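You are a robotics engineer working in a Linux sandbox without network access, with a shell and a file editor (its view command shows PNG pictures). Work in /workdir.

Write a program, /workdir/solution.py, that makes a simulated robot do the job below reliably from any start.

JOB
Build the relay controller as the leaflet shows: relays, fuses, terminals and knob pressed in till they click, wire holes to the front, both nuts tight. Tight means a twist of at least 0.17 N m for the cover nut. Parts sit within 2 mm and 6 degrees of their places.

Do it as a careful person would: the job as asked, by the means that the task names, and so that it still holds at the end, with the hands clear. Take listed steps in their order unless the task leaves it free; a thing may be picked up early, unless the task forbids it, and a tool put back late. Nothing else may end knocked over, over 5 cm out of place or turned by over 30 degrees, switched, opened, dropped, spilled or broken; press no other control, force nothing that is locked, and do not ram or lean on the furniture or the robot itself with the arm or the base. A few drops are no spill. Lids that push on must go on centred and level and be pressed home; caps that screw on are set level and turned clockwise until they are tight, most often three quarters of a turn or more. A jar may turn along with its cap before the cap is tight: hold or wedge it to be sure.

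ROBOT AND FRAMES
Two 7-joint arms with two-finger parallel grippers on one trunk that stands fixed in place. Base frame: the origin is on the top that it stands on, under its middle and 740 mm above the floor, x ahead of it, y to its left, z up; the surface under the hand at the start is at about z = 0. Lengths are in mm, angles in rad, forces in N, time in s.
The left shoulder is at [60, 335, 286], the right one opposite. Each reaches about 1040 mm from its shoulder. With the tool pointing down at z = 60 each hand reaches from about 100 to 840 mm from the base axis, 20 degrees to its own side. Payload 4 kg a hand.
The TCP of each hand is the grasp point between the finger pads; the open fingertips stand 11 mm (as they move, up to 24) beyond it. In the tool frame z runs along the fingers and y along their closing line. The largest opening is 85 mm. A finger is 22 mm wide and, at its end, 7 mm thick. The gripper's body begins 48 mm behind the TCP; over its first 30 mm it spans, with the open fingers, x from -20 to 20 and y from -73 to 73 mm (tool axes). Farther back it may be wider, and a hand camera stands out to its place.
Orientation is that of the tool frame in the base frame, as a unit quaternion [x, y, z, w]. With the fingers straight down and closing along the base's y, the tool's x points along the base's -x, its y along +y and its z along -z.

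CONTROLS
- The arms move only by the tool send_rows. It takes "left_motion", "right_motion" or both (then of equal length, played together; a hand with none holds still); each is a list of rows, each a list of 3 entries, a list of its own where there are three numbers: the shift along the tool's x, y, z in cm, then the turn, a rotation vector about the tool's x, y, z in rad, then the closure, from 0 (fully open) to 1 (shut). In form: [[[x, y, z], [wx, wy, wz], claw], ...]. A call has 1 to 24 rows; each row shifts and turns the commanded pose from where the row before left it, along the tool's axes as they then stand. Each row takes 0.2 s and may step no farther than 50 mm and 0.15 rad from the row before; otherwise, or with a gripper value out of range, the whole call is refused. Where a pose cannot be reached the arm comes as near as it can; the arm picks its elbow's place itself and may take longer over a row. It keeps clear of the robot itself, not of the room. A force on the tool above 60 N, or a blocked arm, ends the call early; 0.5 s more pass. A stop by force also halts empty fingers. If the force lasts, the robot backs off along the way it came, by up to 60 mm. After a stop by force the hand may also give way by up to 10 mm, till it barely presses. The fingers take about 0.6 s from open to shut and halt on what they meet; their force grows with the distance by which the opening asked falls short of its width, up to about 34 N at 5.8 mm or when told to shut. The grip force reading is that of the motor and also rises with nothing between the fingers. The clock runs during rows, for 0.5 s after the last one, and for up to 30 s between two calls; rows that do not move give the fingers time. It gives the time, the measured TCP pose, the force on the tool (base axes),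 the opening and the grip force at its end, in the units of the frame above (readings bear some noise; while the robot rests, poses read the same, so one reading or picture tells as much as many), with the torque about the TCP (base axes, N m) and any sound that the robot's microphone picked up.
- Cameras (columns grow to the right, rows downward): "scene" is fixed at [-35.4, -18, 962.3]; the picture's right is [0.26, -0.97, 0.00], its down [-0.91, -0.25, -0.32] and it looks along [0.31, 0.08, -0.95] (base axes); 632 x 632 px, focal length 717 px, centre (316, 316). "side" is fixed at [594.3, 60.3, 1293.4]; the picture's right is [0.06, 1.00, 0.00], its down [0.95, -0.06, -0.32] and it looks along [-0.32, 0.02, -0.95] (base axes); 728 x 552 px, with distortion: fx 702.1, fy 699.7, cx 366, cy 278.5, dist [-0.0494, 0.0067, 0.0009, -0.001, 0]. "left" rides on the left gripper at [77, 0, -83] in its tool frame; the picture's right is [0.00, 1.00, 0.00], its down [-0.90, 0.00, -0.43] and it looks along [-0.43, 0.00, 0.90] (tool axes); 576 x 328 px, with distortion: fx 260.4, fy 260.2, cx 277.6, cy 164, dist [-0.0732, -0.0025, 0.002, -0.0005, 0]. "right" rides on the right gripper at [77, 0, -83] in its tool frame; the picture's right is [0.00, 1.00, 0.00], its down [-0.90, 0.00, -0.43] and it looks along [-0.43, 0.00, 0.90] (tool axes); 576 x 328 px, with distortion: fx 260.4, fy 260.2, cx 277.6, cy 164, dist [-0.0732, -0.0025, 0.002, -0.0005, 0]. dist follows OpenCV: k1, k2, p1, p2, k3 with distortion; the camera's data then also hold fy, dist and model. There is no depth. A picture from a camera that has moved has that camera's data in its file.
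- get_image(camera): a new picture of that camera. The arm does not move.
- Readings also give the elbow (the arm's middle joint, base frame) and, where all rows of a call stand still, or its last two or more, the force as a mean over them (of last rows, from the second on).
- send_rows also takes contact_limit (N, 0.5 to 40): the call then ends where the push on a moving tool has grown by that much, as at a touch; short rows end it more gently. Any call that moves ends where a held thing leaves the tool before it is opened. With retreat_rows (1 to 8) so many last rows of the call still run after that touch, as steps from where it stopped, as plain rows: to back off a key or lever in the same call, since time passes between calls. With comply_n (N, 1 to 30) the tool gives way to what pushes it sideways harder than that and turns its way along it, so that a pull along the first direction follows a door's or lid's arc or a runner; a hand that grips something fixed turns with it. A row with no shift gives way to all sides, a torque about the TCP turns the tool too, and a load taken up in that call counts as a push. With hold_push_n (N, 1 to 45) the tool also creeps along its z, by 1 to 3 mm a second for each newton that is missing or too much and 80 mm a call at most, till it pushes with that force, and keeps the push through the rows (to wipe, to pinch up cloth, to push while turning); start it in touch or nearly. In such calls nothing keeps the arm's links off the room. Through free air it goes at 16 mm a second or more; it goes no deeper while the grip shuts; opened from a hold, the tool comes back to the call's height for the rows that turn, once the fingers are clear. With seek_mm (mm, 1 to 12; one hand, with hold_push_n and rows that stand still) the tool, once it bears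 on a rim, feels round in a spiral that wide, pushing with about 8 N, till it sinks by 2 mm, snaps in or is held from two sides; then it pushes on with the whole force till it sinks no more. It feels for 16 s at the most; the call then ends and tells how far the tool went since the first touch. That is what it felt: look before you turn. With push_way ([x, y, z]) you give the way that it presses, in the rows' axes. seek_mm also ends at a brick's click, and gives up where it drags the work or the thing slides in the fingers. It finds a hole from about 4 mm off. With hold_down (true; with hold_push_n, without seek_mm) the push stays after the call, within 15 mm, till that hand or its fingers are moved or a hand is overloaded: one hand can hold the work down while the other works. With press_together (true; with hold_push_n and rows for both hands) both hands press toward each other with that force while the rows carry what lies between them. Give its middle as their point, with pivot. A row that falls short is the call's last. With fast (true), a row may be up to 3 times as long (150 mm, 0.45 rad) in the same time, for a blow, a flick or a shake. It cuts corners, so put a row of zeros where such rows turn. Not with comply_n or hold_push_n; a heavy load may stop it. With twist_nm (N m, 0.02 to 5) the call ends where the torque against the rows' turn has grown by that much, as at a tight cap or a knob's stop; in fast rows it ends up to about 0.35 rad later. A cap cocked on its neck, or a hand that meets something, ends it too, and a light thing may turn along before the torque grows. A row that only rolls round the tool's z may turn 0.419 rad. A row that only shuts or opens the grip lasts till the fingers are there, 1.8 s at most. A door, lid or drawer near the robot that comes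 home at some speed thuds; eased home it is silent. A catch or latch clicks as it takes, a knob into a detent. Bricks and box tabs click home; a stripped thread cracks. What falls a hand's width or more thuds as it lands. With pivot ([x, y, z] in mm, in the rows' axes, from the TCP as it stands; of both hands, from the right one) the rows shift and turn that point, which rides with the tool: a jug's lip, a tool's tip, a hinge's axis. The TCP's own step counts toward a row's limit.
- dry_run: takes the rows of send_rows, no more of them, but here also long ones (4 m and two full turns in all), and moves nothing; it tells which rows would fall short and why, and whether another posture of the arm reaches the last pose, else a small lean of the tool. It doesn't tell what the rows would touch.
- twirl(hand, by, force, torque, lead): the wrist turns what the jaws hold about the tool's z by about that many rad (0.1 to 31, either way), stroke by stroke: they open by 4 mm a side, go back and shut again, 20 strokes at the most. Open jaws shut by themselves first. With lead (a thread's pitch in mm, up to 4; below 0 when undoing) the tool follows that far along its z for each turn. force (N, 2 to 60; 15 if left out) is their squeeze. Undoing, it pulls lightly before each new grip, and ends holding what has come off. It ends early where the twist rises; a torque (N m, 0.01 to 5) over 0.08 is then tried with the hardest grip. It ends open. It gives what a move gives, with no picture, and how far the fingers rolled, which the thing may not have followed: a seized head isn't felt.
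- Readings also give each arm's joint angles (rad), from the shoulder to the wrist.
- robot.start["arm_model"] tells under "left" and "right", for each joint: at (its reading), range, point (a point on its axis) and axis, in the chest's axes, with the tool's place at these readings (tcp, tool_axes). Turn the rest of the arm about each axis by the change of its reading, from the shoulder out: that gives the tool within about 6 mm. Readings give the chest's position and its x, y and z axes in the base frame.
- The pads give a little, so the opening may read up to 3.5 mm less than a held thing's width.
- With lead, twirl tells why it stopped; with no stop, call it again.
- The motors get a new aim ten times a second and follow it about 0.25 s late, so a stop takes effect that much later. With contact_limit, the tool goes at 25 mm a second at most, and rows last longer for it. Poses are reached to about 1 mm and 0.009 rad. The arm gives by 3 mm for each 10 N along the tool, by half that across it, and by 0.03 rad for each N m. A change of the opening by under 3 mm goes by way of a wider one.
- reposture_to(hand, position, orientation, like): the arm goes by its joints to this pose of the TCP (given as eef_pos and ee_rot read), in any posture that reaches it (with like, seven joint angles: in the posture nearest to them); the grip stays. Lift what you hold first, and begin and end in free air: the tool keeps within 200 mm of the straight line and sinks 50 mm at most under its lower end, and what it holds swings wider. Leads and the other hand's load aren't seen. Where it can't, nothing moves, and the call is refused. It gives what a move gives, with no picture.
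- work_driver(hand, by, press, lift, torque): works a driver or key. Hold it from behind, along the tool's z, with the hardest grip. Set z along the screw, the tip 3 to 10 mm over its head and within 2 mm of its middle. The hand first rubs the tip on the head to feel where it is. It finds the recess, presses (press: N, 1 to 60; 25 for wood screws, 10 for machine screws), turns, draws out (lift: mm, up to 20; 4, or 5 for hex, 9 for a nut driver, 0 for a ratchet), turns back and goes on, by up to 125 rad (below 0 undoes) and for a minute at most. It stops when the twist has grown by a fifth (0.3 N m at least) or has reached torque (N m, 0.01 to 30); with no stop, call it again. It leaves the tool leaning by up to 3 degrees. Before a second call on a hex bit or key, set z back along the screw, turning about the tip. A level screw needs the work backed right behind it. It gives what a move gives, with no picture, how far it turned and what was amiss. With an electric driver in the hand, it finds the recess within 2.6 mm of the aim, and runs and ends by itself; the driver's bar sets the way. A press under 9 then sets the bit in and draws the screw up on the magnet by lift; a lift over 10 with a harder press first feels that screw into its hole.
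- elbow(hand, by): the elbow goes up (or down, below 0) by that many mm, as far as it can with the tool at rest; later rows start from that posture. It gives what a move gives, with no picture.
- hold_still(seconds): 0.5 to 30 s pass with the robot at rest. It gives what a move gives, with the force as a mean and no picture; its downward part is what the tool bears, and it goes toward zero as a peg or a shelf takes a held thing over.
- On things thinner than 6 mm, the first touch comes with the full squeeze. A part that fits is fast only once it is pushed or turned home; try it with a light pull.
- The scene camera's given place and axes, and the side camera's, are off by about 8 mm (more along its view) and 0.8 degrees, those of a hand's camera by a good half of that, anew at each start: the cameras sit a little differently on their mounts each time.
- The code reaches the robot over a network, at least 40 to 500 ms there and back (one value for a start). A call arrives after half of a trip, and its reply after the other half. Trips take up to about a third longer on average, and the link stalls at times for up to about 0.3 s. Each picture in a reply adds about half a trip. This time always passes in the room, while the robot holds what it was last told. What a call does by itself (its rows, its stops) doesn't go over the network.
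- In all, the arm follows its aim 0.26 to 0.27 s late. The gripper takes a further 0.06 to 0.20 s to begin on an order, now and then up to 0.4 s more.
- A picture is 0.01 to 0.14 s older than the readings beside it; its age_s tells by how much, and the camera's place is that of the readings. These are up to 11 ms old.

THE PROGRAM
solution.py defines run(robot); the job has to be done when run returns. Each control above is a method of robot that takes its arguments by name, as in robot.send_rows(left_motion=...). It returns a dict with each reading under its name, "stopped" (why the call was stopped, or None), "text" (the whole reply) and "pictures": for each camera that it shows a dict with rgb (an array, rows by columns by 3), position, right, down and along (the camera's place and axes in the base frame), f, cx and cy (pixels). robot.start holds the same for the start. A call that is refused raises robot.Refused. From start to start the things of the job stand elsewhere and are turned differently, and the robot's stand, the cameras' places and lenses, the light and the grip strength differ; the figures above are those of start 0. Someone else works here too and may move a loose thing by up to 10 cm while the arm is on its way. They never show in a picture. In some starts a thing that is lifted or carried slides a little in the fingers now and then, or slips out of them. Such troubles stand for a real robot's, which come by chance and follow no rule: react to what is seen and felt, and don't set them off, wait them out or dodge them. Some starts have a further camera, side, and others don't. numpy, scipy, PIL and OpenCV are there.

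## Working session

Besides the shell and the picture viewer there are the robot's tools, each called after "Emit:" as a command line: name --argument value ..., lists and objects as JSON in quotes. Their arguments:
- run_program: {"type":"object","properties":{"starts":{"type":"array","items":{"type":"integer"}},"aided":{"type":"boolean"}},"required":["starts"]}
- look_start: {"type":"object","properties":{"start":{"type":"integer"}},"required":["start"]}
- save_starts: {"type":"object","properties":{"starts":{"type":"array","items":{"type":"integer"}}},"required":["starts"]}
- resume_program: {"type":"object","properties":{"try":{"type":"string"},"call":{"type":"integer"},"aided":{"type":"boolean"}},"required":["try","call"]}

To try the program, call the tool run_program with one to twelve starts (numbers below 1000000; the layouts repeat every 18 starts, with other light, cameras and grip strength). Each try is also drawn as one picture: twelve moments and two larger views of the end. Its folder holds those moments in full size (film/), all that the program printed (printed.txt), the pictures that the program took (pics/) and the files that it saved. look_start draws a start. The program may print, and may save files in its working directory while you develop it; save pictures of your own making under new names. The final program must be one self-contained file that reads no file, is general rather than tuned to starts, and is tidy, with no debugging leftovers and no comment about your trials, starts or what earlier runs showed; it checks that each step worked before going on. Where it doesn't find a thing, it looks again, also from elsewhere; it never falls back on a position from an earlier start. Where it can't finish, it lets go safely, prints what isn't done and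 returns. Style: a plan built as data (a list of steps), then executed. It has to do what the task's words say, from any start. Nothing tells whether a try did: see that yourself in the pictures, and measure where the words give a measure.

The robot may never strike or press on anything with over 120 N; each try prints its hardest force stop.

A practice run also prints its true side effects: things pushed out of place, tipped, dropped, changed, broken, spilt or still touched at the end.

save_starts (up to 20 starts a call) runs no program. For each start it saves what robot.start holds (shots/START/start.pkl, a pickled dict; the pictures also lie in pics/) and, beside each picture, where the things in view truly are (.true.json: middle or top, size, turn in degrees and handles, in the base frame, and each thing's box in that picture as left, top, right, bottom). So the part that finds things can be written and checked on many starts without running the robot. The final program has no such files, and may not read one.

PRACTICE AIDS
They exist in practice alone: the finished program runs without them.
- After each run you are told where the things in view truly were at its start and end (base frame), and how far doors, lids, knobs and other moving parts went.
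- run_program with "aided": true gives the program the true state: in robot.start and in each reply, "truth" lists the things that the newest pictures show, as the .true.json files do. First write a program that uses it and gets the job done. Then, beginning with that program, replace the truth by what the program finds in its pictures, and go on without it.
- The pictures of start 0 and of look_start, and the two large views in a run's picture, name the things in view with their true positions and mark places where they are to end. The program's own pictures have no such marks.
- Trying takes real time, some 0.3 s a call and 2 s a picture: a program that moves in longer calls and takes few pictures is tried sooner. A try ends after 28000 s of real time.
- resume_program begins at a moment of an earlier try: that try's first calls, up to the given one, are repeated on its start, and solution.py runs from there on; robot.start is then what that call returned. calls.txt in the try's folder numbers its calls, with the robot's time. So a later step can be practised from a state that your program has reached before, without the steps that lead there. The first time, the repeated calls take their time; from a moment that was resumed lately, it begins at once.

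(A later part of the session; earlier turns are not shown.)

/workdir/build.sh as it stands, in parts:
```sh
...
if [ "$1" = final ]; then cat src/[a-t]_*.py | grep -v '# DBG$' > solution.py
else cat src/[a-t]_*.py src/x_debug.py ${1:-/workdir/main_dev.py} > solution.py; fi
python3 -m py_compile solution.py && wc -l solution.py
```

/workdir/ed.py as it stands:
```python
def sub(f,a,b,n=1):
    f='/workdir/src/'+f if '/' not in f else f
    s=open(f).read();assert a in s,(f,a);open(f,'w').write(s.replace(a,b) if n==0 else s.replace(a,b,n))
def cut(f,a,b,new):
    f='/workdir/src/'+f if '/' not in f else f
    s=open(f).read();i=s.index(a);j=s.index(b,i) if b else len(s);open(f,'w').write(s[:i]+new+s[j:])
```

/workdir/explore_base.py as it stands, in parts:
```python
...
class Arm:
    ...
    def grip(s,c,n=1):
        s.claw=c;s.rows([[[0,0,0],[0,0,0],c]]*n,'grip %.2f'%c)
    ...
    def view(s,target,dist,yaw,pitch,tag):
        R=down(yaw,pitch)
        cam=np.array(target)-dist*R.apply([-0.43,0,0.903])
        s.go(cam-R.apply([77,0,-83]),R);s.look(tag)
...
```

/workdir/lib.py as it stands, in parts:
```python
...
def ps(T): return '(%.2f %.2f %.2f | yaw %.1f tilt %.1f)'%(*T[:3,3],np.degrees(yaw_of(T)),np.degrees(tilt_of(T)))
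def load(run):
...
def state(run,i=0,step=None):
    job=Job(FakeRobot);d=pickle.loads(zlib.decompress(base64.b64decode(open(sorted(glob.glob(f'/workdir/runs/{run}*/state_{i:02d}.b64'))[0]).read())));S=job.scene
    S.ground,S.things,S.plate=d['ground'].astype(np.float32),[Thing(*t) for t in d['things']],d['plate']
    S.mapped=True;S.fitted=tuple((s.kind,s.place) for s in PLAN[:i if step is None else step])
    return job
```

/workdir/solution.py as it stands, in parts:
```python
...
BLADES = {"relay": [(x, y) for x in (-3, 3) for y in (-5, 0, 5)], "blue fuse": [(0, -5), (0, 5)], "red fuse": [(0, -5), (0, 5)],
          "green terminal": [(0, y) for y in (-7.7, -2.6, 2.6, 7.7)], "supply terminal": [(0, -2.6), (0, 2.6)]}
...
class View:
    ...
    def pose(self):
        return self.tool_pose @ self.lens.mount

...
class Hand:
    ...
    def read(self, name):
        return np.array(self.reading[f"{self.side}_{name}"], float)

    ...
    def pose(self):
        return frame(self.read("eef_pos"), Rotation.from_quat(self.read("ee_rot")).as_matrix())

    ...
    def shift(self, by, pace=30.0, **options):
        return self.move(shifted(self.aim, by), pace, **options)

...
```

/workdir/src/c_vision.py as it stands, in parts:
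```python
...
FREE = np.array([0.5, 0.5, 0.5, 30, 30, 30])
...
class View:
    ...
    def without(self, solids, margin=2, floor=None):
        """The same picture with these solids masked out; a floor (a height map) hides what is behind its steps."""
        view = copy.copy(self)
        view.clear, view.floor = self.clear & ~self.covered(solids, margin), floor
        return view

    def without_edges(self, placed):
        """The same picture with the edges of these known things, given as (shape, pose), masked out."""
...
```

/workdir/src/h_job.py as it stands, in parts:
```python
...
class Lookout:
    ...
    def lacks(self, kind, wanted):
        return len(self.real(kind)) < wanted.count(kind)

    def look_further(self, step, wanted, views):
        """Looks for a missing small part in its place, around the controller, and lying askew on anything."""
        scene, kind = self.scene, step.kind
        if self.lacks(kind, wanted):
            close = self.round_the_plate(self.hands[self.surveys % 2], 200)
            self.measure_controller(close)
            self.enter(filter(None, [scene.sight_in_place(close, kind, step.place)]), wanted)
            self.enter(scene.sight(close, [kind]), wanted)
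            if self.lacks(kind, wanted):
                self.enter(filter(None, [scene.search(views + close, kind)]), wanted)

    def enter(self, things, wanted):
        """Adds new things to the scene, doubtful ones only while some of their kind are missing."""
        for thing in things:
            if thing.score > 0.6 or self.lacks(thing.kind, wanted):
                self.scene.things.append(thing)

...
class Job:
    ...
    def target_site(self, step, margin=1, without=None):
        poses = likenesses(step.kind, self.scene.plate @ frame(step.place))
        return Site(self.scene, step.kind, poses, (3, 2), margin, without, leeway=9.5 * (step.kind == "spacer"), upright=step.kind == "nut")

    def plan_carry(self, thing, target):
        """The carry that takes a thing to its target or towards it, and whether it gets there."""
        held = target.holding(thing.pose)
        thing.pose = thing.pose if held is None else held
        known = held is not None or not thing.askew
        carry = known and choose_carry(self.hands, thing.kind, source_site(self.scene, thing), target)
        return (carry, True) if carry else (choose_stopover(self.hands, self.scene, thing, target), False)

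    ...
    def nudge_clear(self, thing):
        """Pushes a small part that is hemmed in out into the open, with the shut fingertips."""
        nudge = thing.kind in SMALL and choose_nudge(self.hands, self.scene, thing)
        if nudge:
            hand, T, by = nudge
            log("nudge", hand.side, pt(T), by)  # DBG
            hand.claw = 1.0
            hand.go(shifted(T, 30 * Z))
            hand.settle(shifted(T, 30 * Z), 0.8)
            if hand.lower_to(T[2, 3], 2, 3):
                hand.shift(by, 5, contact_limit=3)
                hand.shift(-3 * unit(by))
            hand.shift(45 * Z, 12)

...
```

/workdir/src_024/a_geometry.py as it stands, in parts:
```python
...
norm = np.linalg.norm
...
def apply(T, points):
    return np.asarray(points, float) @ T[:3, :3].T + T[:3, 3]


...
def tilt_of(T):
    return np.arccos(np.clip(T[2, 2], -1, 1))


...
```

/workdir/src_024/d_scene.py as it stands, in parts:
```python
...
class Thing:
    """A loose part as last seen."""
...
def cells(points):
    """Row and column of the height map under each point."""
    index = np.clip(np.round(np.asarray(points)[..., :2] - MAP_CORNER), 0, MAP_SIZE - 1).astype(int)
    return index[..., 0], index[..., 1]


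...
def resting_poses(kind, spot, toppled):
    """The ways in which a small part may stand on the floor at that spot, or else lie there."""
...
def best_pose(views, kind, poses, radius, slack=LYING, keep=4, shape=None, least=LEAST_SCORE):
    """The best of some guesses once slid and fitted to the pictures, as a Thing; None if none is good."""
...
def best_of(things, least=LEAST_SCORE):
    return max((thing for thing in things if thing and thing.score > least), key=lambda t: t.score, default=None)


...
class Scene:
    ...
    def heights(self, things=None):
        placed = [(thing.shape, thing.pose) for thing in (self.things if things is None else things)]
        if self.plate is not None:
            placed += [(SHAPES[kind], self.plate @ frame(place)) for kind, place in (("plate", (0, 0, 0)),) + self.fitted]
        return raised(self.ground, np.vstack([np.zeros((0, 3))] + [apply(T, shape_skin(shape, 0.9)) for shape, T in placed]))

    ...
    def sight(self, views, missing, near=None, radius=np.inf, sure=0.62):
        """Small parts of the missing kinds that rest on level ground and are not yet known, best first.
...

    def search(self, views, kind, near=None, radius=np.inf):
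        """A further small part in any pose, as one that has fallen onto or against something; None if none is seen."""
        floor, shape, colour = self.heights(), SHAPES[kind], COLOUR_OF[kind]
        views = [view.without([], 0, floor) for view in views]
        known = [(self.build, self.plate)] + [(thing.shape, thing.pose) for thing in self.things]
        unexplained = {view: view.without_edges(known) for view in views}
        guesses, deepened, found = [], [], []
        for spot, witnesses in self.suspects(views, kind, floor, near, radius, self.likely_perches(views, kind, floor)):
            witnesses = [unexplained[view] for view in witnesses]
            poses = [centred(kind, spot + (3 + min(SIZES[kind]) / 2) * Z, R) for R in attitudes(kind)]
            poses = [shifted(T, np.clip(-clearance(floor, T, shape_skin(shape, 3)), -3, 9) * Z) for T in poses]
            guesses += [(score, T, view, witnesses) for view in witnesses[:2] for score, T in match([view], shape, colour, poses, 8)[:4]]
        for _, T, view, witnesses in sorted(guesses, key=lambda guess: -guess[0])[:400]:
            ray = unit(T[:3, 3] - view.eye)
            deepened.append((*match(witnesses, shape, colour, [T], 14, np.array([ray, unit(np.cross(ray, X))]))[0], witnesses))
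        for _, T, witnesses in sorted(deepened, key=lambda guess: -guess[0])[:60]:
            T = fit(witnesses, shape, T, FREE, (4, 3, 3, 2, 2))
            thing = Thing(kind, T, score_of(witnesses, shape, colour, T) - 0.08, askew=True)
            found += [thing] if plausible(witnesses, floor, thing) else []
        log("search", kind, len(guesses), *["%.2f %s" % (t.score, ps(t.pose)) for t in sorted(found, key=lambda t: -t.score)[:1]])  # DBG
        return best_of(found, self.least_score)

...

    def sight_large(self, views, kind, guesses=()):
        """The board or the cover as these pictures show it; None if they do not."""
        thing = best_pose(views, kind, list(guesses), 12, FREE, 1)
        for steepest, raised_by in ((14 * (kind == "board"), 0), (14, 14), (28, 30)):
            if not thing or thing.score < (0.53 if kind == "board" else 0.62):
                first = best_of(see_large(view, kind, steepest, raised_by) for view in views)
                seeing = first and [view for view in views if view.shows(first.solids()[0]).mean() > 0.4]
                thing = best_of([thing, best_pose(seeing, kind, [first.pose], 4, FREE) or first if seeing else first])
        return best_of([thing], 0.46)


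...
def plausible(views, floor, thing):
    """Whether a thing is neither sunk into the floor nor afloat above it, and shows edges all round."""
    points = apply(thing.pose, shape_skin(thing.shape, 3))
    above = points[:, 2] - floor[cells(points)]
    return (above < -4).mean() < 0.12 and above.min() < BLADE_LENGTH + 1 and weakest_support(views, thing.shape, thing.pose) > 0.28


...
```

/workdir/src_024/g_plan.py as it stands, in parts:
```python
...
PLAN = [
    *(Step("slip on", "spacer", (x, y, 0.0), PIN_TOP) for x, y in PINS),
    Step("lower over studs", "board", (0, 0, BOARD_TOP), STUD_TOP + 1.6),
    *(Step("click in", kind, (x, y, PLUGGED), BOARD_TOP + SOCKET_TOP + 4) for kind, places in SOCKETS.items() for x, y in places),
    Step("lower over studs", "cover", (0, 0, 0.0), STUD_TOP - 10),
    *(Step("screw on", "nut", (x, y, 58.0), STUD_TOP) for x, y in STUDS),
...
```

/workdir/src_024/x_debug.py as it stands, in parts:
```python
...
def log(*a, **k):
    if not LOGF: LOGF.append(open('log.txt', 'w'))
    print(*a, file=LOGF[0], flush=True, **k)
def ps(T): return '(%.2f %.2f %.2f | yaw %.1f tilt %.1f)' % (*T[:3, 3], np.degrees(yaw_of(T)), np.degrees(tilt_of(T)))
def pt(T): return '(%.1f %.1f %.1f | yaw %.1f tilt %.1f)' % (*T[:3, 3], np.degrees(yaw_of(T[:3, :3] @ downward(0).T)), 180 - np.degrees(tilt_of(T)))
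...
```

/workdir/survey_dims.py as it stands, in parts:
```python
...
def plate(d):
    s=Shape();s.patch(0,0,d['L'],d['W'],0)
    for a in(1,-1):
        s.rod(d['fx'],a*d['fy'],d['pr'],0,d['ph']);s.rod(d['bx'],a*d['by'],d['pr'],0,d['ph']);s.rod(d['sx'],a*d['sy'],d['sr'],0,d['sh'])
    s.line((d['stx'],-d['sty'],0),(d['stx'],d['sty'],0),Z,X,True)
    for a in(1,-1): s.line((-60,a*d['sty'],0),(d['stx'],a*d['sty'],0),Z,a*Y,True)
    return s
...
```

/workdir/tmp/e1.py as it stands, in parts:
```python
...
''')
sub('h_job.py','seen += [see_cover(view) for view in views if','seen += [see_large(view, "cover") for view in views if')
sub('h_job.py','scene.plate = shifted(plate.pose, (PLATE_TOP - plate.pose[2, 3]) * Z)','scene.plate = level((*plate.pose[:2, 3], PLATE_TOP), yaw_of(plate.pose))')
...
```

View /workdir/tmp/m.png

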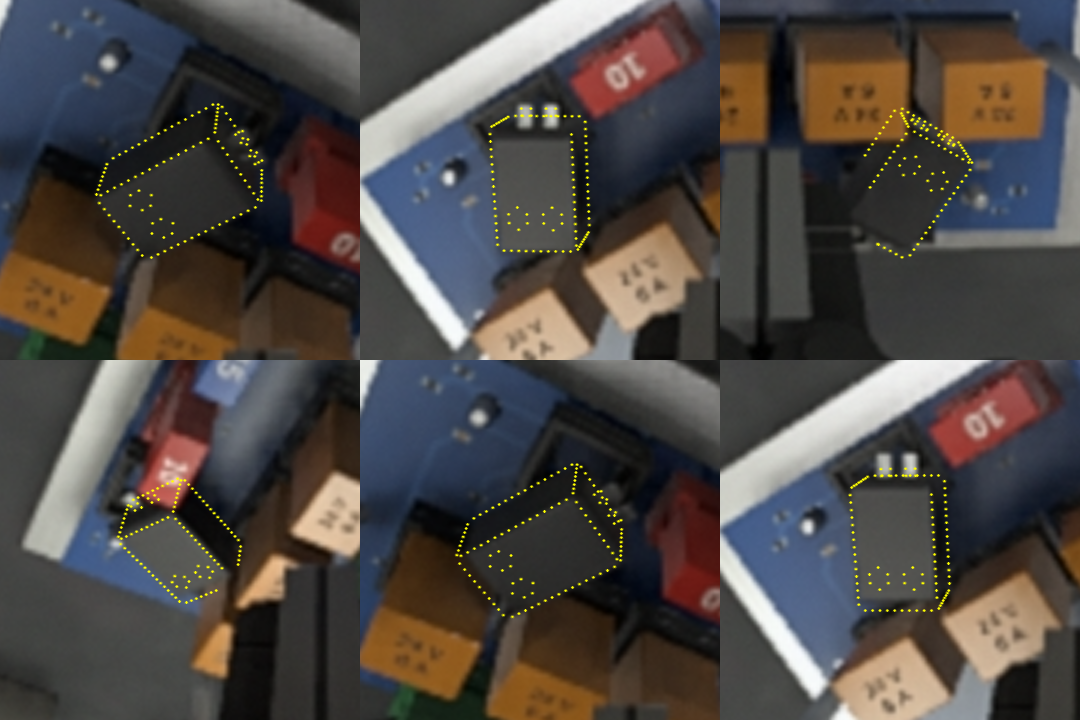

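```bash
cd /workdir; grep -n "^LEAST_SCORE" src/*.py; python3 - <<'E'
from ed import *
import inspect;print(inspect.signature(sub))
E
sed -i 's/def search(self, views, kind, near=None, radius=np.inf):/def search(self, views, kind, near=None, radius=np.inf, keep=4):/; s/for score, T in match(\[view\], shape, colour, poses, 8)\[:4\]\]/for score, T in match([view], shape, colour, poses, 8)[:keep]]/' src/d_scene.py
cat > tmp/k.py <<'E'
from lib import *
from multiprocessing import Pool
job=state('024_start127',12);S=job.scene;V=load('024_start127')
S.things=[t for t in S.things if t.kind!='supply terminal'];kind='supply terminal'
def f(a):
    r,keep,rad_=a
    views=[V[i] for i in range(*r)]
    t=time.time();th=S.search(views,kind,apply(S.plate,PLAN[12].place),rad_,keep);print(a,th and (th.middle,th.score),time.time()-t,flush=True)
Pool(2).map(f,[(r,k,30) for r in ((252,268),(291,307),(307,333),(345,371)) for k in (20,50)],1)
E
PYTHONPATH=$PYTHONPATH:/workdir python3 tmp/k.py
```

```text
src/d_scene.py:9:LEAST_SCORE = 0.4
(f, a, b, n=1)
search supply terminal 120 0.31 (344.82 105.67 42.67 | yaw 157.5 tilt 77.5)
((252, 268), 20, 30) None 5.028233766555786
search supply terminal 300 0.31 (344.82 105.67 42.67 | yaw 157.5 tilt 77.5)
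((252, 268), 50, 30) None 6.401384353637695
search supply terminal 120
((291, 307), 20, 30) None 4.683276653289795
search supply terminal 300 0.32 (365.86 94.95 41.06 | yaw 2.1 tilt 78.2)
((291, 307), 50, 30) None 6.126410245895386
search supply terminal 120
((307, 333), 20, 30) None 5.128215074539185
search supply terminal 300 0.37 (345.54 106.42 44.36 | yaw 154.6 tilt 79.1)
((307, 333), 50, 30) None 6.264112234115601
search supply terminal 120 0.28 (343.58 103.13 37.02 | yaw 65.5 tilt 76.6)
((345, 371), 20, 30) None 4.96794319152832
search supply terminal 300 0.28 (343.58 103.13 37.02 | yaw 65.5 tilt 76.6)
((345, 371), 50, 30) None 6.279836177825928
```

```bash
cd /workdir; cp src_024/d_scene.py src/d_scene.py; grep -n "def resting_poses" -A22 src/d_scene.py
cat > tmp/k.py <<'E'
from lib import *
from multiprocessing import Pool
job=state('024_start127',12);S=job.scene;V=load('024_start127')
S.things=[t for t in S.things if t.kind!='supply terminal'];kind='supply terminal'
def f(a):
    r,mode=a
    views=[V[i] for i in range(*r)];P=apply(S.plate,PLAN[12].place);t=time.time()
    if mode==0: th=best_of(S.sight(views,[kind],P,20),0.2)
    elif mode==1: th=best_of(S.sight(views,[kind],np.array([357,100,45.]),20),0.2)
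    else:
        floor=S.heights()
        W=[v.without([],0,floor).without_edges([(S.build,S.plate)]) for v in views[-6:]]
        th=best_pose(W,kind,resting_poses(kind,np.r_[P[:2],floor[cells(P)]],True),14,FREE,8,least=0.2)
    print(a,th and (th.middle,th.score,ps(th.pose)),time.time()-t,flush=True)
Pool(2).map(f,[(r,k) for r in ((252,268),(291,307),(307,333),(345,371)) for k in (0,1,2)],1)
E
PYTHONPATH=$PYTHONPATH:/workdir python3 tmp/k.py
```

```text
70:def resting_poses(kind, spot, toppled):
71-    """The ways in which a small part may stand on the floor at that spot, or else lie there."""
72-    dx, dy, dz = SIZES[kind]
73-    on_front, on_back, upset, on_left, on_right = (turn(rad(v)) for v in (-90 * Y, 90 * Y, 180 * Y, -90 * X, 90 * X))
74-    sweep = 1 if kind in ROUND else 360 if kind in WIRE_HOLES else 180
75-    if not toppled:
76-        rests = [(np.eye(3), dz, sweep)]
77-    elif kind == "spacer":
78-        rests = [(on_back, dx, 180)]
79-    else:
80-        rests = [(upset, dz, sweep), (on_back, dx, 360)] + [(on_left, dy, 360)] * (kind not in ROUND)
81-        rests += [(on_front, dx, 360), (on_right, dy, 360)] * (kind in WIRE_HOLES)
82-        rests += [(turn(rad(45) * Y), 19.4, 360)] * (kind == "nut")  # on the rims of its head and its collar
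83-        rests += [(np.eye(3), dz + 2 * BLADE_LENGTH, sweep)] * (kind == "relay")  # on its blades
84-    return [centred(kind, spot + height / 2 * Z, turn(yaw * Z) @ R)
85-            for R, height, sweep in rests for yaw in rad(np.arange(0, sweep, 15))]
86-
87-
88-@lru_cache(None)
89-def attitudes(kind):
90-    """Orientations about 20 degrees apart that show a small part in all the ways it can look."""
91-    k = np.arange(100) + 0.5
92-    z, around = 1 - k / 50, k * np.pi * (3 - 5 ** 0.5)
((252, 268), 0) None 1.2406525611877441
((252, 268), 1) (array([355.46, 100.57,  45.  ]), np.float64(0.43202225999946897), '(366.70 94.03 45.00 | yaw -30.2 tilt 90.0)') 1.4825165271759033
((252, 268), 2) (array([355.72, 100.48,  45.14]), np.float64(0.4996311610375754), '(366.90 93.85 45.22 | yaw -30.1 tilt 90.4)') 0.7984814643859863
((291, 307), 0) (array([355.74, 100.69,  45.  ]), np.float64(0.4208182247781279), '(366.92 94.05 45.00 | yaw -30.7 tilt 90.0)') 1.026139259338379
((291, 307), 1) (array([355.29, 100.73,  45.  ]), np.float64(0.4089187073143816), '(366.54 94.20 45.00 | yaw -30.1 tilt 90.0)') 1.0866942405700684
((291, 307), 2) (array([355.57, 100.55,  45.38]), np.float64(0.49483432014472356), '(366.74 93.89 45.51 | yaw -30.0 tilt 90.6)') 0.8344612121582031
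((307, 333), 0) (array([355.32, 101.25,  45.  ]), np.float64(0.5150141554956784), '(366.50 94.62 45.00 | yaw -30.7 tilt 90.0)') 1.075493335723877
((307, 333), 1) (array([355.3 , 101.21,  45.  ]), np.float64(0.5180630689182845), '(366.47 94.56 45.00 | yaw -30.8 tilt 90.0)') 1.2476801872253418
((307, 333), 2) (array([355.43, 100.95,  45.07]), np.float64(0.5208300151752306), '(366.60 94.29 45.24 | yaw -28.7 tilt 90.7)') 0.8073461055755615
((345, 371), 0) (array([355.28, 101.29,  45.  ]), np.float64(0.520860785008408), '(366.46 94.66 45.00 | yaw -30.7 tilt 90.0)') 1.1023337841033936
((345, 371), 1) (array([355.26, 101.22,  45.  ]), np.float64(0.5209414832202011), '(366.41 94.54 45.00 | yaw -30.9 tilt 90.0)') 1.2206945419311523
((345, 371), 2) (array([355.39, 101.03,  44.99]), np.float64(0.513772191869505), '(366.54 94.35 44.95 | yaw -29.3 tilt 89.8)') 0.8053374290466309
```

```bash
cd /workdir; sed -n 60,70p src/a_geometry.py; grep -n "^class Thing" -A16 src/d_scene.py; python3 - <<'E'
from ed import *
sub('/workdir/src/d_scene.py' if False else 'src/d_scene.py','''    def sight_large(self, views, kind, guesses=()):''','''    def sight_toppled(self, views, kind, place):
        """A plug-in part that has fallen over on its socket; None if the pictures show none."""
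        floor, spot = self.heights(), apply(self.plate, place)
        views = [view.without([], 0, floor).without_edges([(self.build, self.plate)]) for view in views]
        thing = best_pose(views, kind, resting_poses(kind, np.r_[spot[:2], floor[cells(spot)]], True), 14, FREE, 8)
        return Thing(kind, thing.pose, thing.score, askew=True) if thing and plausible(views, floor, thing) else None

    def sight_large(self, views, kind, guesses=()):''')
E
cat ed.py; git -C /workdir status 2>/dev/null | head -1; grep -n "sight_toppled" src/*.py
```

```text
def yaw_of(T):
    return np.arctan2(T[1, 0] - T[0, 1], T[0, 0] + T[1, 1])


def tilt_of(T):
    return np.arccos(np.clip(T[2, 2], -1, 1))


def gap(A, B):
15:class Thing:
16-    """A loose part as last seen."""
17-
18-    def __init__(self, kind, pose, score=1.0, askew=False, oriented=False):
19-        self.kind, self.pose, self.score = kind, pose, score
20-        self.askew = askew  # it may lean on something, and its pose is known only roughly
21-        self.oriented = oriented  # it is known which way round it is
22-        self.shape = SHAPES[kind]
23-
24-    @property
25-    def middle(self):
26-        return apply(self.pose, (0, 0, SIZES[self.kind][2] / 2))
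27-
28-    def solids(self):
29-        return solids_of(self.shape, self.pose)
30-
31-
def sub(f,a,b,n=1):
    f='/workdir/src/'+f if '/' not in f else f
    s=open(f).read();assert a in s,(f,a);open(f,'w').write(s.replace(a,b) if n==0 else s.replace(a,b,n))
def cut(f,a,b,new):
    f='/workdir/src/'+f if '/' not in f else f
    s=open(f).read();i=s.index(a);j=s.index(b,i) if b else len(s);open(f,'w').write(s[:i]+new+s[j:])
src/d_scene.py:396:    def sight_toppled(self, views, kind, place):
```

```bash
cd /workdir; python3 - <<'E'
from ed import *
sub('h_job.py','''                self.enter(filter(None, [scene.search(views + close, kind)]), wanted)
''','''                self.enter(filter(None, [scene.search(views + close, kind)]), wanted)
            if self.lacks(kind, wanted) and kind in BLADES:
                self.enter(filter(None, [scene.sight_toppled(close, kind, step.place)]), wanted)
''')
sub('h_job.py','hand.shift(by, 5, contact_limit=3)','hand.shift(by, 5, contact_limit=8)')
sub('a_geometry.py','''def tilt_of(T):
    return np.arccos(np.clip(T[2, 2], -1, 1))


''','')
sub('x_debug.py','def ps(T)','def tilt_of(T): return np.arccos(np.clip(T[2, 2], -1, 1))\ndef ps(T)')
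sub('/workdir/lib.py','def ps(T)','def tilt_of(T): return np.arccos(np.clip(T[2, 2], -1, 1))\ndef ps(T)')
E
cat > tmp/k.py <<'E'
from lib import *
job=state('024_start127',12);S=job.scene;V=load('024_start127')
S.things=[t for t in S.things if t.kind!='supply terminal'];kind='supply terminal'
th=S.sight_toppled([V[i] for i in range(262,268)],kind,PLAN[12].place);print(th and (th.middle,th.score))
print('empty views',S.sight_toppled([],kind,PLAN[12].place))
S.things.append(th);t=time.time()
c,d=job.plan_carry(th,job.target_site(PLAN[12],without=th));print(d,c and (c.cost,pt(c.taking.pose@c.grip.pose)),time.time()-t)
# false positives on empty sockets, from close views of other runs
import re
for run,step in (('024_start141',9),('024_start139',9),('024_start137',9)):
    log_=open(f'runs/{run}/log.txt').read().split('===== ')
    blk=[b for b in log_ if b.split()[0]==str(step)][0]
    ids=[int(l.split()[-1]) for l in blk.split('\n') if 'PIC' in l]
    V=load(run);job=state(run,step);S=job.scene
    vs=sorted((V[i] for i in ids),key=lambda v:norm(v.eye-S.plate[:3,3]))[:6]
    for k in (10,11,12):
        th=S.sight_toppled(vs,PLAN[k].kind,PLAN[k].place);print(run,PLAN[k].kind,th and (th.middle,th.score))
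E
PYTHONPATH=$PYTHONPATH:/workdir python3 tmp/k.py; ./build.sh final; python3 -m pyflakes solution.py 2>&1 | head; grep -n "log(\|DBG\|tilt_of\|traceback" solution.py; rm -rf src_025; cp -r src src_025
```

```text
(array([355.72, 100.48,  45.14]), np.float64(0.4996311610375754))
empty views None
False None 12.235013246536255
024_start141 green terminal None
024_start141 green terminal None
024_start141 supply terminal None
024_start139 green terminal None
024_start139 green terminal None
024_start139 supply terminal None
024_start137 green terminal None
024_start137 green terminal None
024_start137 supply terminal None
2171 solution.py
python3.13: No module named pyflakes
```

Emit:
run_program --starts '[210,211,212,213,214,215,216,217,218,219]'

```text
start 210: the program ran to its end; ended at 1098 s after 446 calls; force stops 0; side effects: none; picture: runs/025_start210/film.png
truly, at the start (base frame, mm): spacer middle [112.0, -15.0, 6.0], turned -123.0 degrees; spacer middle [460.0, -90.0, 14.0], turned -59.0 degrees; spacer middle [385.0, -143.0, 14.0], turned -108.0 degrees; spacer middle [288.0, -358.0, 14.0], turned 108.0 degrees; controller board middle [169.0, 172.0, 34.0], turned 28.0 degrees; controller cover middle [367.0, 216.0, 37.0], turned 73.0 degrees; plug-in relay middle [410.0, -185.0, 26.0], turned -90.0 degrees; plug-in relay middle [410.0, -245.0, 26.0], turned -90.0 degrees; plug-in relay middle [410.0, -305.0, 26.0], turned -90.0 degrees; green terminal middle [290.0, -185.0, 25.0], turned -90.0 degrees; green terminal middle [290.0, -245.0, 25.0], turned -90.0 degrees; supply terminal middle [290.0, -305.0, 25.0], turned -90.0 degrees; red fuse middle [350.0, -185.0, 24.0], turned -90.0 degrees; blue fuse middle [350.0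, -245.0, 24.0], turned -90.0 degrees; cover nut middle [240.0, 4.0, 15.0], turned -90.0 degrees; cover nut middle [226.0, -82.0, 15.0], turned -168.0 degrees
truly, at the end (base frame, mm): spacer middle [294.0, -92.0, 22.0], turned -69.0 degrees; spacer middle [293.0, 31.0, 22.0], turned -116.0 degrees; spacer middle [366.0, -81.0, 22.0], turned -124.0 degrees; spacer middle [365.0, 23.0, 22.0], turned 47.0 degrees; controller board middle [329.0, -30.0, 57.0], turned -89.0 degrees; controller cover middle [329.0, -30.0, 45.0], turned -90.0 degrees; plug-in relay middle [329.0, 15.0, 47.0], turned -90.0 degrees; plug-in relay middle [329.0, -12.0, 47.0], turned -89.0 degrees; plug-in relay middle [329.0, -39.0, 47.0], turned -89.0 degrees; green terminal middle [295.0, -56.0, 45.0], turned -89.0 degrees; green terminal middle [294.0, -4.0, 45.0], turned -90.0 degrees; supply terminal middle [364.0, 1.0, 45.0], turned -90.0 degrees; red fuse middle [365.0, -29.0, 45.0], turned -89.0 degrees; blue fuse middle [366.0, -59.0, 45.0], turned -89.0 degrees; cover nut middle [330.0, -98.0, 81.0], turned -110.0 degrees; cover nut middle [329.0, 38.0, 81.0], turned 174.0 degrees
The relay controller is built.

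start 211: the program ran to its end; ended at 1356 s after 551 calls; force stops 0; side effects: none; picture: runs/025_start211/film.png
truly, at the start (base frame, mm): spacer middle [428.0, 326.0, 6.0], turned 17.0 degrees; spacer middle [113.0, 183.0, 6.0], turned 148.0 degrees; spacer middle [313.0, -168.0, 14.0], turned 154.0 degrees; spacer middle [265.0, -163.0, 14.0], turned -43.0 degrees; controller board middle [198.0, 482.0, 40.0], turned 117.0 degrees; controller cover middle [346.0, 385.0, 37.0], turned -90.0 degrees; plug-in relay middle [360.0, 15.0, 26.0], turned -90.0 degrees; plug-in relay middle [360.0, -45.0, 26.0], turned -90.0 degrees; plug-in relay middle [360.0, -105.0, 26.0], turned -90.0 degrees; green terminal middle [240.0, 15.0, 25.0], turned -90.0 degrees; green terminal middle [240.0, -45.0, 25.0], turned -90.0 degrees; supply terminal middle [240.0, -105.0, 25.0], turned -90.0 degrees; red fuse middle [300.0, 15.0, 24.0], turned -90.0 degrees; blue fuse middle [300.0, -45.0, 24.0], turned -90.0 degrees; cover nut middle [190.0, 204.0, 15.0], turned -90.0 degrees; cover nut middle [185.0, 150.0, 15.0], turned -99.0 degrees
truly, at the end (base frame, mm): spacer middle [242.0, 230.0, 22.0], turned -176.0 degrees; spacer middle [240.0, 106.0, 22.0], turned 97.0 degrees; spacer middle [313.0, 115.0, 22.0], turned 112.0 degrees; spacer middle [314.0, 219.0, 22.0], turned -4.0 degrees; controller board middle [277.0, 168.0, 57.0], turned -91.0 degrees; controller cover middle [277.0, 168.0, 45.0], turned -91.0 degrees; plug-in relay middle [277.0, 213.0, 47.0], turned -91.0 degrees; plug-in relay middle [277.0, 186.0, 47.0], turned -91.0 degrees; plug-in relay middle [277.0, 159.0, 47.0], turned -91.0 degrees; green terminal middle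 [241.0, 142.0, 45.0], turned -91.0 degrees; green terminal middle [242.0, 194.0, 45.0], turned -91.0 degrees; supply terminal middle [312.0, 197.0, 45.0], turned -91.0 degrees; red fuse middle [313.0, 167.0, 45.0], turned -91.0 degrees; blue fuse middle [312.0, 137.0, 45.0], turned -91.0 degrees; cover nut middle [276.0, 99.0, 81.0], turned -130.0 degrees; cover nut middle [278.0, 235.0, 81.0], turned -123.0 degrees
slip on spacer: the spacer has slipped out of the fingers
click in knob: no knob is in sight
The relay controller is built.

start 212: the program ran to its end; ended at 1088 s after 442 calls; force stops 0; side effects: none; picture: runs/025_start212/film.png
truly, at the start (base frame, mm): spacer middle [417.0, 17.0, 14.0], turned 7.0 degrees; spacer middle [434.0, 167.0, 14.0], turned 116.0 degrees; spacer middle [163.0, 177.0, 6.0], turned -164.0 degrees; spacer middle [226.0, -119.0, 14.0], turned 112.0 degrees; controller board middle [235.0, 352.0, 43.0], turned -11.0 degrees; controller cover middle [396.0, 285.0, 37.0], turned -90.0 degrees; plug-in relay middle [410.0, -85.0, 26.0], turned -90.0 degrees; plug-in relay middle [410.0, -145.0, 26.0], turned -90.0 degrees; plug-in relay middle [410.0, -205.0, 26.0], turned -90.0 degrees; green terminal middle [290.0, -85.0, 25.0], turned -90.0 degrees; green terminal middle [290.0, -145.0, 25.0], turned -90.0 degrees; supply terminal middle [290.0, -205.0, 25.0], turned -90.0 degrees; red fuse middle [350.0, -85.0, 24.0], turned -90.0 degrees; blue fuse middle [350.0, -145.0, 24.0], turned -90.0 degrees; cover nut middle [240.0, 104.0, 15.0], turned -90.0 degrees; cover nut middle [240.0, 36.0, 15.0], turned -90.0 degrees
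truly, at the end (base frame, mm): spacer middle [367.0, 122.0, 22.0], turned 53.0 degrees; spacer middle [366.0, 18.0, 22.0], turned 82.0 degrees; spacer middle [294.0, 8.0, 22.0], turned -102.0 degrees; spacer middle [294.0, 132.0, 22.0], turned 55.0 degrees; controller board middle [330.0, 70.0, 57.0], turned -90.0 degrees; controller cover middle [330.0, 70.0, 45.0], turned -90.0 degrees; plug-in relay middle [330.0, 88.0, 47.0], turned -90.0 degrees; plug-in relay middle [330.0, 115.0, 47.0], turned -91.0 degrees; plug-in relay middle [330.0, 61.0, 47.0], turned -91.0 degrees; green terminal middle [295.0, 44.0, 45.0], turned -91.0 degrees; green terminal middle [295.0, 96.0, 45.0], turned -90.0 degrees; supply terminal middle [365.0, 100.0, 45.0], turned -91.0 degrees; red fuse middle [366.0, 70.0, 45.0], turned -91.0 degrees; blue fuse middle [366.0, 40.0, 45.0], turned -91.0 degrees; cover nut middle [330.0, 2.0, 81.0], turned -99.0 degrees; cover nut middle [330.0, 138.0, 81.0], turned -114.0 degrees
The relay controller is built.

start 213: the program ran to its end; ended at 1839 s after 765 calls; force stops 0; side effects: none; picture: runs/025_start213/film.png
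truly, at the start (base frame, mm): spacer middle [478.0, 224.0, 6.0], turned 93.0 degrees; spacer middle [419.0, -110.0, 14.0], turned -142.0 degrees; spacer middle [207.0, -169.0, 6.0], turned -6.0 degrees; spacer middle [98.0, -58.0, 6.0], turned -23.0 degrees; controller board middle [248.0, 189.0, 45.0], turned -53.0 degrees; controller cover middle [396.0, 185.0, 37.0], turned -90.0 degrees; plug-in relay middle [410.0, -185.0, 26.0], turned -90.0 degrees; plug-in relay middle [410.0, -245.0, 26.0], turned -90.0 degrees; plug-in relay middle [410.0, -305.0, 26.0], turned -90.0 degrees; green terminal middle [290.0, -185.0, 25.0], turned -90.0 degrees; green terminal middle [290.0, -245.0, 25.0], turned -90.0 degrees; supply terminal middle [290.0, -305.0, 25.0], turned -90.0 degrees; red fuse middle [350.0, -185.0, 24.0], turned -90.0 degrees; blue fuse middle [350.0, -245.0, 24.0], turned -90.0 degrees; cover nut middle [226.0, -42.0, 15.0], turned -159.0 degrees; cover nut middle [221.0, -127.0, 15.0], turned -6.0 degrees
truly, at the end (base frame, mm): spacer middle [366.0, -82.0, 22.0], turned 92.0 degrees; spacer middle [366.0, 22.0, 22.0], turned -109.0 degrees; spacer middle [294.0, 33.0, 22.0], turned 117.0 degrees; spacer middle [294.0, -91.0, 22.0], turned 142.0 degrees; controller board middle [330.0, -30.0, 57.0], turned -90.0 degrees; controller cover middle [330.0, -30.0, 45.0], turned -90.0 degrees; plug-in relay middle [330.0, 15.0, 47.0], turned -90.0 degrees; plug-in relay middle [330.0, -39.0, 47.0], turned -90.0 degrees; plug-in relay middle [330.0, -12.0, 47.0], turned -90.0 degrees; green terminal middle [295.0, -4.0, 45.0], turned -90.0 degrees; green terminal middle [295.0, -56.0, 45.0], turned -90.0 degrees; supply terminal middle [365.0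, 0.0, 45.0], turned -90.0 degrees; red fuse middle [366.0, -30.0, 45.0], turned -90.0 degrees; blue fuse middle [366.0, -60.0, 45.0], turned -90.0 degrees; cover nut middle [330.0, -98.0, 81.0], turned 161.0 degrees; cover nut middle [330.0, 38.0, 81.0], turned 0.0 degrees
slip on spacer: the spacer has slipped out of the fingers
slip on spacer: no grip on the spacer was free
click in relay: the relay has slipped out of the fingers
click in red fuse: the red fuse has slipped out of the fingers
screw on nut: the nut has slipped out of the fingers
screw on nut: no grip on the nut was free
The relay controller is built.

start 214: the program ran to its end; ended at 1137 s after 450 calls; force stops 0; side effects: none; picture: runs/025_start214/film.png
truly, at the start (base frame, mm): spacer middle [183.0, 203.0, 6.0], turned -162.0 degrees; spacer middle [456.0, -99.0, 14.0], turned -174.0 degrees; spacer middle [343.0, 229.0, 14.0], turned -1.0 degrees; spacer middle [477.0, -30.0, 6.0], turned -91.0 degrees; controller board middle [225.0, 368.0, 44.0], turned -136.0 degrees; controller cover middle [404.0, 374.0, 37.0], turned 96.0 degrees; plug-in relay middle [410.0, -35.0, 26.0], turned -90.0 degrees; plug-in relay middle [410.0, -95.0, 26.0], turned -90.0 degrees; plug-in relay middle [410.0, -155.0, 26.0], turned -90.0 degrees; green terminal middle [290.0, -35.0, 25.0], turned -90.0 degrees; green terminal middle [290.0, -95.0, 25.0], turned -90.0 degrees; supply terminal middle [290.0, -155.0, 25.0], turned -90.0 degrees; red fuse middle [350.0, -35.0, 24.0], turned -90.0 degrees; blue fuse middle [350.0, -95.0, 24.0], turned -90.0 degrees; cover nut middle [228.0, 228.0, 15.0], turned 5.0 degrees; cover nut middle [242.0, 65.0, 15.0], turned -150.0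 degrees
truly, at the end (base frame, mm): spacer middle [293.0, 182.0, 22.0], turned 149.0 degrees; spacer middle [366.0, 172.0, 22.0], turned -178.0 degrees; spacer middle [366.0, 68.0, 22.0], turned -48.0 degrees; spacer middle [293.0, 58.0, 22.0], turned 24.0 degrees; controller board middle [329.0, 120.0, 57.0], turned -90.0 degrees; controller cover middle [329.0, 119.0, 45.0], turned -90.0 degrees; plug-in relay middle [329.0, 165.0, 47.0], turned -91.0 degrees; plug-in relay middle [329.0, 138.0, 47.0], turned -91.0 degrees; plug-in relay middle [329.0, 111.0, 47.0], turned -91.0 degrees; green terminal middle [294.0, 94.0, 45.0], turned -91.0 degrees; green terminal middle [294.0, 146.0, 45.0], turned -91.0 degrees; supply terminal middle [364.0, 150.0, 45.0], turned -91.0 degrees; red fuse middle [365.0, 120.0, 45.0], turned -91.0 degrees; blue fuse middle [365.0, 90.0, 45.0], turned -91.0 degrees; cover nut middle [329.0, 52.0, 81.0], turned -19.0 degrees; cover nut middle [330.0, 188.0, 81.0], turned -174.0 degrees
The relay controller is built.

start 215: the program ran to its end; ended at 1120 s after 435 calls; force stops 0; side effects: none; picture: runs/025_start215/film.png
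truly, at the start (base frame, mm): spacer middle [456.0, 65.0, 14.0], turned -138.0 degrees; spacer middle [112.0, -151.0, 6.0], turned 133.0 degrees; spacer middle [238.0, -274.0, 14.0], turned 75.0 degrees; spacer middle [351.0, -362.0, 14.0], turned 112.0 degrees; controller board middle [235.0, 216.0, 45.0], turned 128.0 degrees; controller cover middle [396.0, 185.0, 37.0], turned -90.0 degrees; plug-in relay middle [410.0, -185.0, 26.0], turned -90.0 degrees; plug-in relay middle [410.0, -245.0, 26.0], turned -90.0 degrees; plug-in relay middle [410.0, -305.0, 26.0], turned -90.0 degrees; green terminal middle [290.0, -185.0, 25.0], turned -90.0 degrees; green terminal middle [290.0, -245.0, 25.0], turned -90.0 degrees; supply terminal middle [290.0, -305.0, 25.0], turned -90.0 degrees; red fuse middle [350.0, -185.0, 24.0], turned -90.0 degrees; blue fuse middle [350.0, -245.0, 24.0], turned -90.0 degrees; cover nut middle [237.0, 49.0, 15.0], turned 94.0 degrees; cover nut middle [240.0, -64.0, 15.0], turned -90.0 degrees
truly, at the end (base frame, mm): spacer middle [366.0, -82.0, 22.0], turned -180.0 degrees; spacer middle [294.0, -92.0, 22.0], turned 173.0 degrees; spacer middle [294.0, 32.0, 22.0], turned 162.0 degrees; spacer middle [366.0, 22.0, 22.0], turned 144.0 degrees; controller board middle [330.0, -30.0, 57.0], turned -90.0 degrees; controller cover middle [330.0, -31.0, 45.0], turned -90.0 degrees; plug-in relay middle [330.0, 15.0, 47.0], turned -90.0 degrees; plug-in relay middle [330.0, -39.0, 47.0], turned -90.0 degrees; plug-in relay middle [330.0, -12.0, 47.0], turned -90.0 degrees; green terminal middle [295.0, -4.0, 45.0], turned -89.0 degrees; green terminal middle [295.0, -56.0, 45.0], turned -90.0 degrees; supply terminal middle [365.0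, 0.0, 45.0], turned -90.0 degrees; red fuse middle [366.0, -30.0, 45.0], turned -90.0 degrees; blue fuse middle [366.0, -60.0, 45.0], turned -90.0 degrees; cover nut middle [330.0, -98.0, 81.0], turned 65.0 degrees; cover nut middle [330.0, 38.0, 81.0], turned -110.0 degrees
The relay controller is built.

start 216: the program ran to its end; ended at 1281 s after 460 calls; force stops 0; side effects: none; picture: runs/025_start216/film.png
truly, at the start (base frame, mm): spacer middle [473.0, 72.0, 6.0], turned -90.0 degrees; spacer middle [228.0, -83.0, 14.0], turned 159.0 degrees; spacer middle [449.0, -120.0, 14.0], turned 155.0 degrees; spacer middle [171.0, 89.0, 6.0], turned -34.0 degrees; controller board middle [218.0, 265.0, 43.0], turned 60.0 degrees; controller cover middle [396.0, 285.0, 37.0], turned -90.0 degrees; plug-in relay middle [410.0, -85.0, 26.0], turned -90.0 degrees; plug-in relay middle [410.0, -145.0, 26.0], turned -90.0 degrees; plug-in relay middle [410.0, -205.0, 26.0], turned -90.0 degrees; green terminal middle [290.0, -85.0, 25.0], turned -90.0 degrees; green terminal middle [290.0, -145.0, 25.0], turned -90.0 degrees; supply terminal middle [290.0, -205.0, 25.0], turned -90.0 degrees; red fuse middle [350.0, -85.0, 24.0], turned -90.0 degrees; blue fuse middle [350.0, -145.0, 24.0], turned -90.0 degrees; cover nut middle [222.0, 128.0, 15.0], turned -169.0 degrees; cover nut middle [240.0, 36.0, 15.0], turned -90.0 degrees
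truly, at the end (base frame, mm): spacer middle [295.0, 8.0, 22.0], turned 24.0 degrees; spacer middle [294.0, 132.0, 22.0], turned -138.0 degrees; spacer middle [366.0, 122.0, 22.0], turned 165.0 degrees; spacer middle [367.0, 19.0, 22.0], turned -78.0 degrees; controller board middle [330.0, 70.0, 57.0], turned -90.0 degrees; controller cover middle [331.0, 70.0, 45.0], turned -90.0 degrees; plug-in relay middle [330.0, 115.0, 47.0], turned -90.0 degrees; plug-in relay middle [330.0, 88.0, 47.0], turned -90.0 degrees; plug-in relay middle [330.0, 61.0, 47.0], turned -90.0 degrees; green terminal middle [295.0, 44.0, 45.0], turned -90.0 degrees; green terminal middle [295.0, 96.0, 45.0], turned -90.0 degrees; supply terminal middle [365.0, 100.0, 45.0], turned -90.0 degrees; red fuse middle [366.0, 70.0, 45.0], turned -89.0 degrees; blue fuse middle [366.0, 40.0, 45.0], turned -89.0 degrees; cover nut middle [331.0, 2.0, 81.0], turned 170.0 degrees; cover nut middle [330.0, 138.0, 81.0], turned -129.0 degrees
The relay controller is built.

start 217: the program ran to its end; ended at 1158 s after 413 calls; force stops 0; side effects: none; picture: runs/025_start217/film.png
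truly, at the start (base frame, mm): spacer middle [171.0, -41.0, 6.0], turned 8.0 degrees; spacer middle [447.0, -241.0, 14.0], turned -7.0 degrees; spacer middle [454.0, -128.0, 14.0], turned -17.0 degrees; spacer middle [174.0, 156.0, 6.0], turned 103.0 degrees; controller board middle [221.0, 287.0, 43.0], turned 96.0 degrees; controller cover middle [407.0, 317.0, 37.0], turned -92.0 degrees; plug-in relay middle [410.0, -85.0, 26.0], turned -90.0 degrees; plug-in relay middle [410.0, -145.0, 26.0], turned -90.0 degrees; plug-in relay middle [410.0, -205.0, 26.0], turned -90.0 degrees; green terminal middle [290.0, -85.0, 25.0], turned -90.0 degrees; green terminal middle [290.0, -145.0, 25.0], turned -90.0 degrees; supply terminal middle [290.0, -205.0, 25.0], turned -90.0 degrees; red fuse middle [350.0, -85.0, 24.0], turned -90.0 degrees; blue fuse middle [350.0, -145.0, 24.0], turned -90.0 degrees; cover nut middle [240.0, 104.0, 15.0], turned -90.0 degrees; cover nut middle [240.0, 36.0, 15.0], turned -90.0 degrees
truly, at the end (base frame, mm): spacer middle [294.0, 133.0, 22.0], turned -18.0 degrees; spacer middle [366.0, 122.0, 22.0], turned -8.0 degrees; spacer middle [366.0, 18.0, 22.0], turned -16.0 degrees; spacer middle [293.0, 8.0, 22.0], turned 165.0 degrees; controller board middle [329.0, 70.0, 57.0], turned -90.0 degrees; controller cover middle [329.0, 69.0, 45.0], turned -91.0 degrees; plug-in relay middle [330.0, 115.0, 47.0], turned -91.0 degrees; plug-in relay middle [329.0, 88.0, 47.0], turned -91.0 degrees; plug-in relay middle [329.0, 61.0, 47.0], turned -91.0 degrees; green terminal middle [294.0, 97.0, 45.0], turned -91.0 degrees; green terminal middle [294.0, 45.0, 45.0], turned -91.0 degrees; supply terminal middle [365.0, 100.0,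 45.0], turned -91.0 degrees; red fuse middle [365.0, 70.0, 45.0], turned -91.0 degrees; blue fuse middle [365.0, 40.0, 45.0], turned -91.0 degrees; cover nut middle [329.0, 2.0, 81.0], turned -107.0 degrees; cover nut middle [330.0, 138.0, 81.0], turned -117.0 degrees
The relay controller is built.

start 218: the program ran to its end; ended at 1253 s after 444 calls; force stops 0; side effects: none; picture: runs/025_start218/film.png
truly, at the start (base frame, mm): spacer middle [410.0, -25.0, 14.0], turned 78.0 degrees; spacer middle [178.0, -167.0, 6.0], turned 143.0 degrees; spacer middle [471.0, -343.0, 6.0], turned 89.0 degrees; spacer middle [283.0, 82.0, 14.0], turned -29.0 degrees; controller board middle [205.0, 240.0, 41.0], turned -175.0 degrees; controller cover middle [396.0, 185.0, 37.0], turned -90.0 degrees; plug-in relay middle [410.0, -185.0, 26.0], turned -90.0 degrees; plug-in relay middle [410.0, -245.0, 26.0], turned -90.0 degrees; plug-in relay middle [410.0, -305.0, 26.0], turned -90.0 degrees; green terminal middle [290.0, -185.0, 25.0], turned -90.0 degrees; green terminal middle [290.0, -245.0, 25.0], turned -90.0 degrees; supply terminal middle [290.0, -305.0, 25.0], turned -90.0 degrees; red fuse middle [350.0, -185.0, 24.0], turned -90.0 degrees; blue fuse middle [350.0, -245.0, 24.0], turned -90.0 degrees; cover nut middle [229.0, 83.0, 15.0], turned 44.0 degrees; cover nut middle [240.0, -64.0, 15.0], turned -90.0 degrees
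truly, at the end (base frame, mm): spacer middle [367.0, 22.0, 22.0], turned 81.0 degrees; spacer middle [294.0, 32.0, 22.0], turned 83.0 degrees; spacer middle [294.0, -92.0, 22.0], turned -75.0 degrees; spacer middle [366.0, -82.0, 22.0], turned -71.0 degrees; controller board middle [330.0, -30.0, 57.0], turned -90.0 degrees; controller cover middle [331.0, -31.0, 45.0], turned -90.0 degrees; plug-in relay middle [330.0, 15.0, 47.0], turned -90.0 degrees; plug-in relay middle [330.0, -39.0, 47.0], turned -90.0 degrees; plug-in relay middle [330.0, -12.0, 47.0], turned -90.0 degrees; green terminal middle [295.0, -56.0, 45.0], turned -90.0 degrees; green terminal middle [295.0, -4.0, 45.0], turned -90.0 degrees; supply terminal middle [365.0, 0.0, 45.0], turned -90.0 degrees; red fuse middle [366.0, -30.0, 45.0], turned -90.0 degrees; blue fuse middle [366.0, -60.0, 45.0], turned -90.0 degrees; cover nut middle [330.0, -98.0, 81.0], turned 17.0 degrees; cover nut middle [331.0, 38.0, 81.0], turned -112.0 degrees
The relay controller is built.

start 219: the program ran to its end; ended at 1060 s after 440 calls; force stops 0; side effects: none; picture: runs/025_start219/film.png
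truly, at the start (base frame, mm): spacer middle [479.0, 100.0, 6.0], turned 61.0 degrees; spacer middle [208.0, -97.0, 6.0], turned 101.0 degrees; spacer middle [162.0, 240.0, 6.0], turned -68.0 degrees; spacer middle [227.0, -69.0, 14.0], turned -176.0 degrees; controller board middle [231.0, 372.0, 41.0], turned -144.0 degrees; controller cover middle [410.0, 355.0, 37.0], turned -114.0 degrees; plug-in relay middle [410.0, -85.0, 26.0], turned -90.0 degrees; plug-in relay middle [410.0, -145.0, 26.0], turned -90.0 degrees; plug-in relay middle [410.0, -205.0, 26.0], turned -90.0 degrees; green terminal middle [290.0, -85.0, 25.0], turned -90.0 degrees; green terminal middle [290.0, -145.0, 25.0], turned -90.0 degrees; supply terminal middle [290.0, -205.0, 25.0], turned -90.0 degrees; red fuse middle [350.0, -85.0, 24.0], turned -90.0 degrees; blue fuse middle [350.0, -145.0, 24.0], turned -90.0 degrees; cover nut middle [240.0, 104.0, 15.0], turned -90.0 degrees; cover nut middle [240.0, 36.0, 15.0], turned -90.0 degrees
truly, at the end (base frame, mm): spacer middle [293.0, 132.0, 22.0], turned 68.0 degrees; spacer middle [365.0, 122.0, 22.0], turned 90.0 degrees; spacer middle [294.0, 7.0, 22.0], turned -147.0 degrees; spacer middle [366.0, 18.0, 22.0], turned 141.0 degrees; controller board middle [329.0, 70.0, 57.0], turned -90.0 degrees; controller cover middle [329.0, 69.0, 45.0], turned -90.0 degrees; plug-in relay middle [329.0, 115.0, 47.0], turned -90.0 degrees; plug-in relay middle [329.0, 88.0, 47.0], turned -90.0 degrees; plug-in relay middle [329.0, 61.0, 47.0], turned -90.0 degrees; green terminal middle [294.0, 44.0, 45.0], turned -90.0 degrees; green terminal middle [294.0, 96.0, 45.0], turned -90.0 degrees; supply terminal middle [364.0, 100.0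, 45.0], turned -90.0 degrees; red fuse middle [365.0, 70.0, 45.0], turned -90.0 degrees; blue fuse middle [365.0, 40.0, 45.0], turned -90.0 degrees; cover nut middle [330.0, 2.0, 81.0], turned -102.0 degrees; cover nut middle [329.0, 138.0, 81.0], turned -114.0 degrees
The relay controller is built.
```

```bash
cd /workdir; cmp solution.py runs/025_start210/solution.py && echo "solution.py = the version that was run"; ls runs/025_start210 runs/025_start210/film; ls runs/025_start210/pics | tail -4; for s in 210 211 212 213 214 215 216 217 218 219; do echo "== $s"; tail -n 5 runs/025_start$s/calls.txt | cut -c1-160; done
```

```text
solution.py = the version that was run
runs/025_start210:
calls.txt
film
film.png
pics
printed.txt
solution.py

runs/025_start210/film:
00_0s.png
01_25s.png
02_78s.png
03_134s.png
04_186s.png
05_233s.png
06_323s.png
07_402s.png
08_555s.png
09_728s.png
10_1015s.png
11_1098s.png
479_right.json
479_right.png
488_right.json
488_right.png
== 210
442 1088.8 s send_rows
443 1091.3 s send_rows
444 1092.5 s send_rows
445 1094.0 s send_rows
446 1098.0 s send_rows
== 211
547 1347.0 s send_rows
548 1349.5 s send_rows
549 1350.8 s send_rows
550 1352.4 s send_rows
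551 1356.3 s send_rows
== 212
438 1078.4 s send_rows
439 1080.9 s send_rows
440 1082.2 s send_rows
441 1083.6 s send_rows
442 1088.0 s send_rows
== 213
761 1828.7 s send_rows
762 1831.0 s send_rows
763 1833.2 s send_rows
764 1834.8 s send_rows
765 1839.0 s send_rows
== 214
446 1127.8 s send_rows
447 1130.2 s send_rows
448 1131.4 s send_rows
449 1132.8 s send_rows
450 1136.7 s send_rows
== 215
431 1110.6 s send_rows
432 1113.1 s send_rows
433 1114.4 s send_rows
434 1115.9 s send_rows
435 1119.9 s send_rows
== 216
456 1270.3 s send_rows
457 1273.2 s send_rows
458 1274.5 s send_rows
459 1276.3 s send_rows
460 1280.8 s send_rows
== 217
409 1147.2 s send_rows
410 1149.9 s send_rows
411 1151.4 s send_rows
412 1153.0 s send_rows
413 1157.7 s send_rows
== 218
440 1242.1 s send_rows
441 1244.8 s send_rows
442 1246.3 s send_rows
443 1248.0 s send_rows
444 1252.4 s send_rows
== 219
436 1050.8 s send_rows
437 1053.3 s send_rows
438 1054.3 s send_rows
439 1055.7 s send_rows
440 1060.2 s send_rows
```

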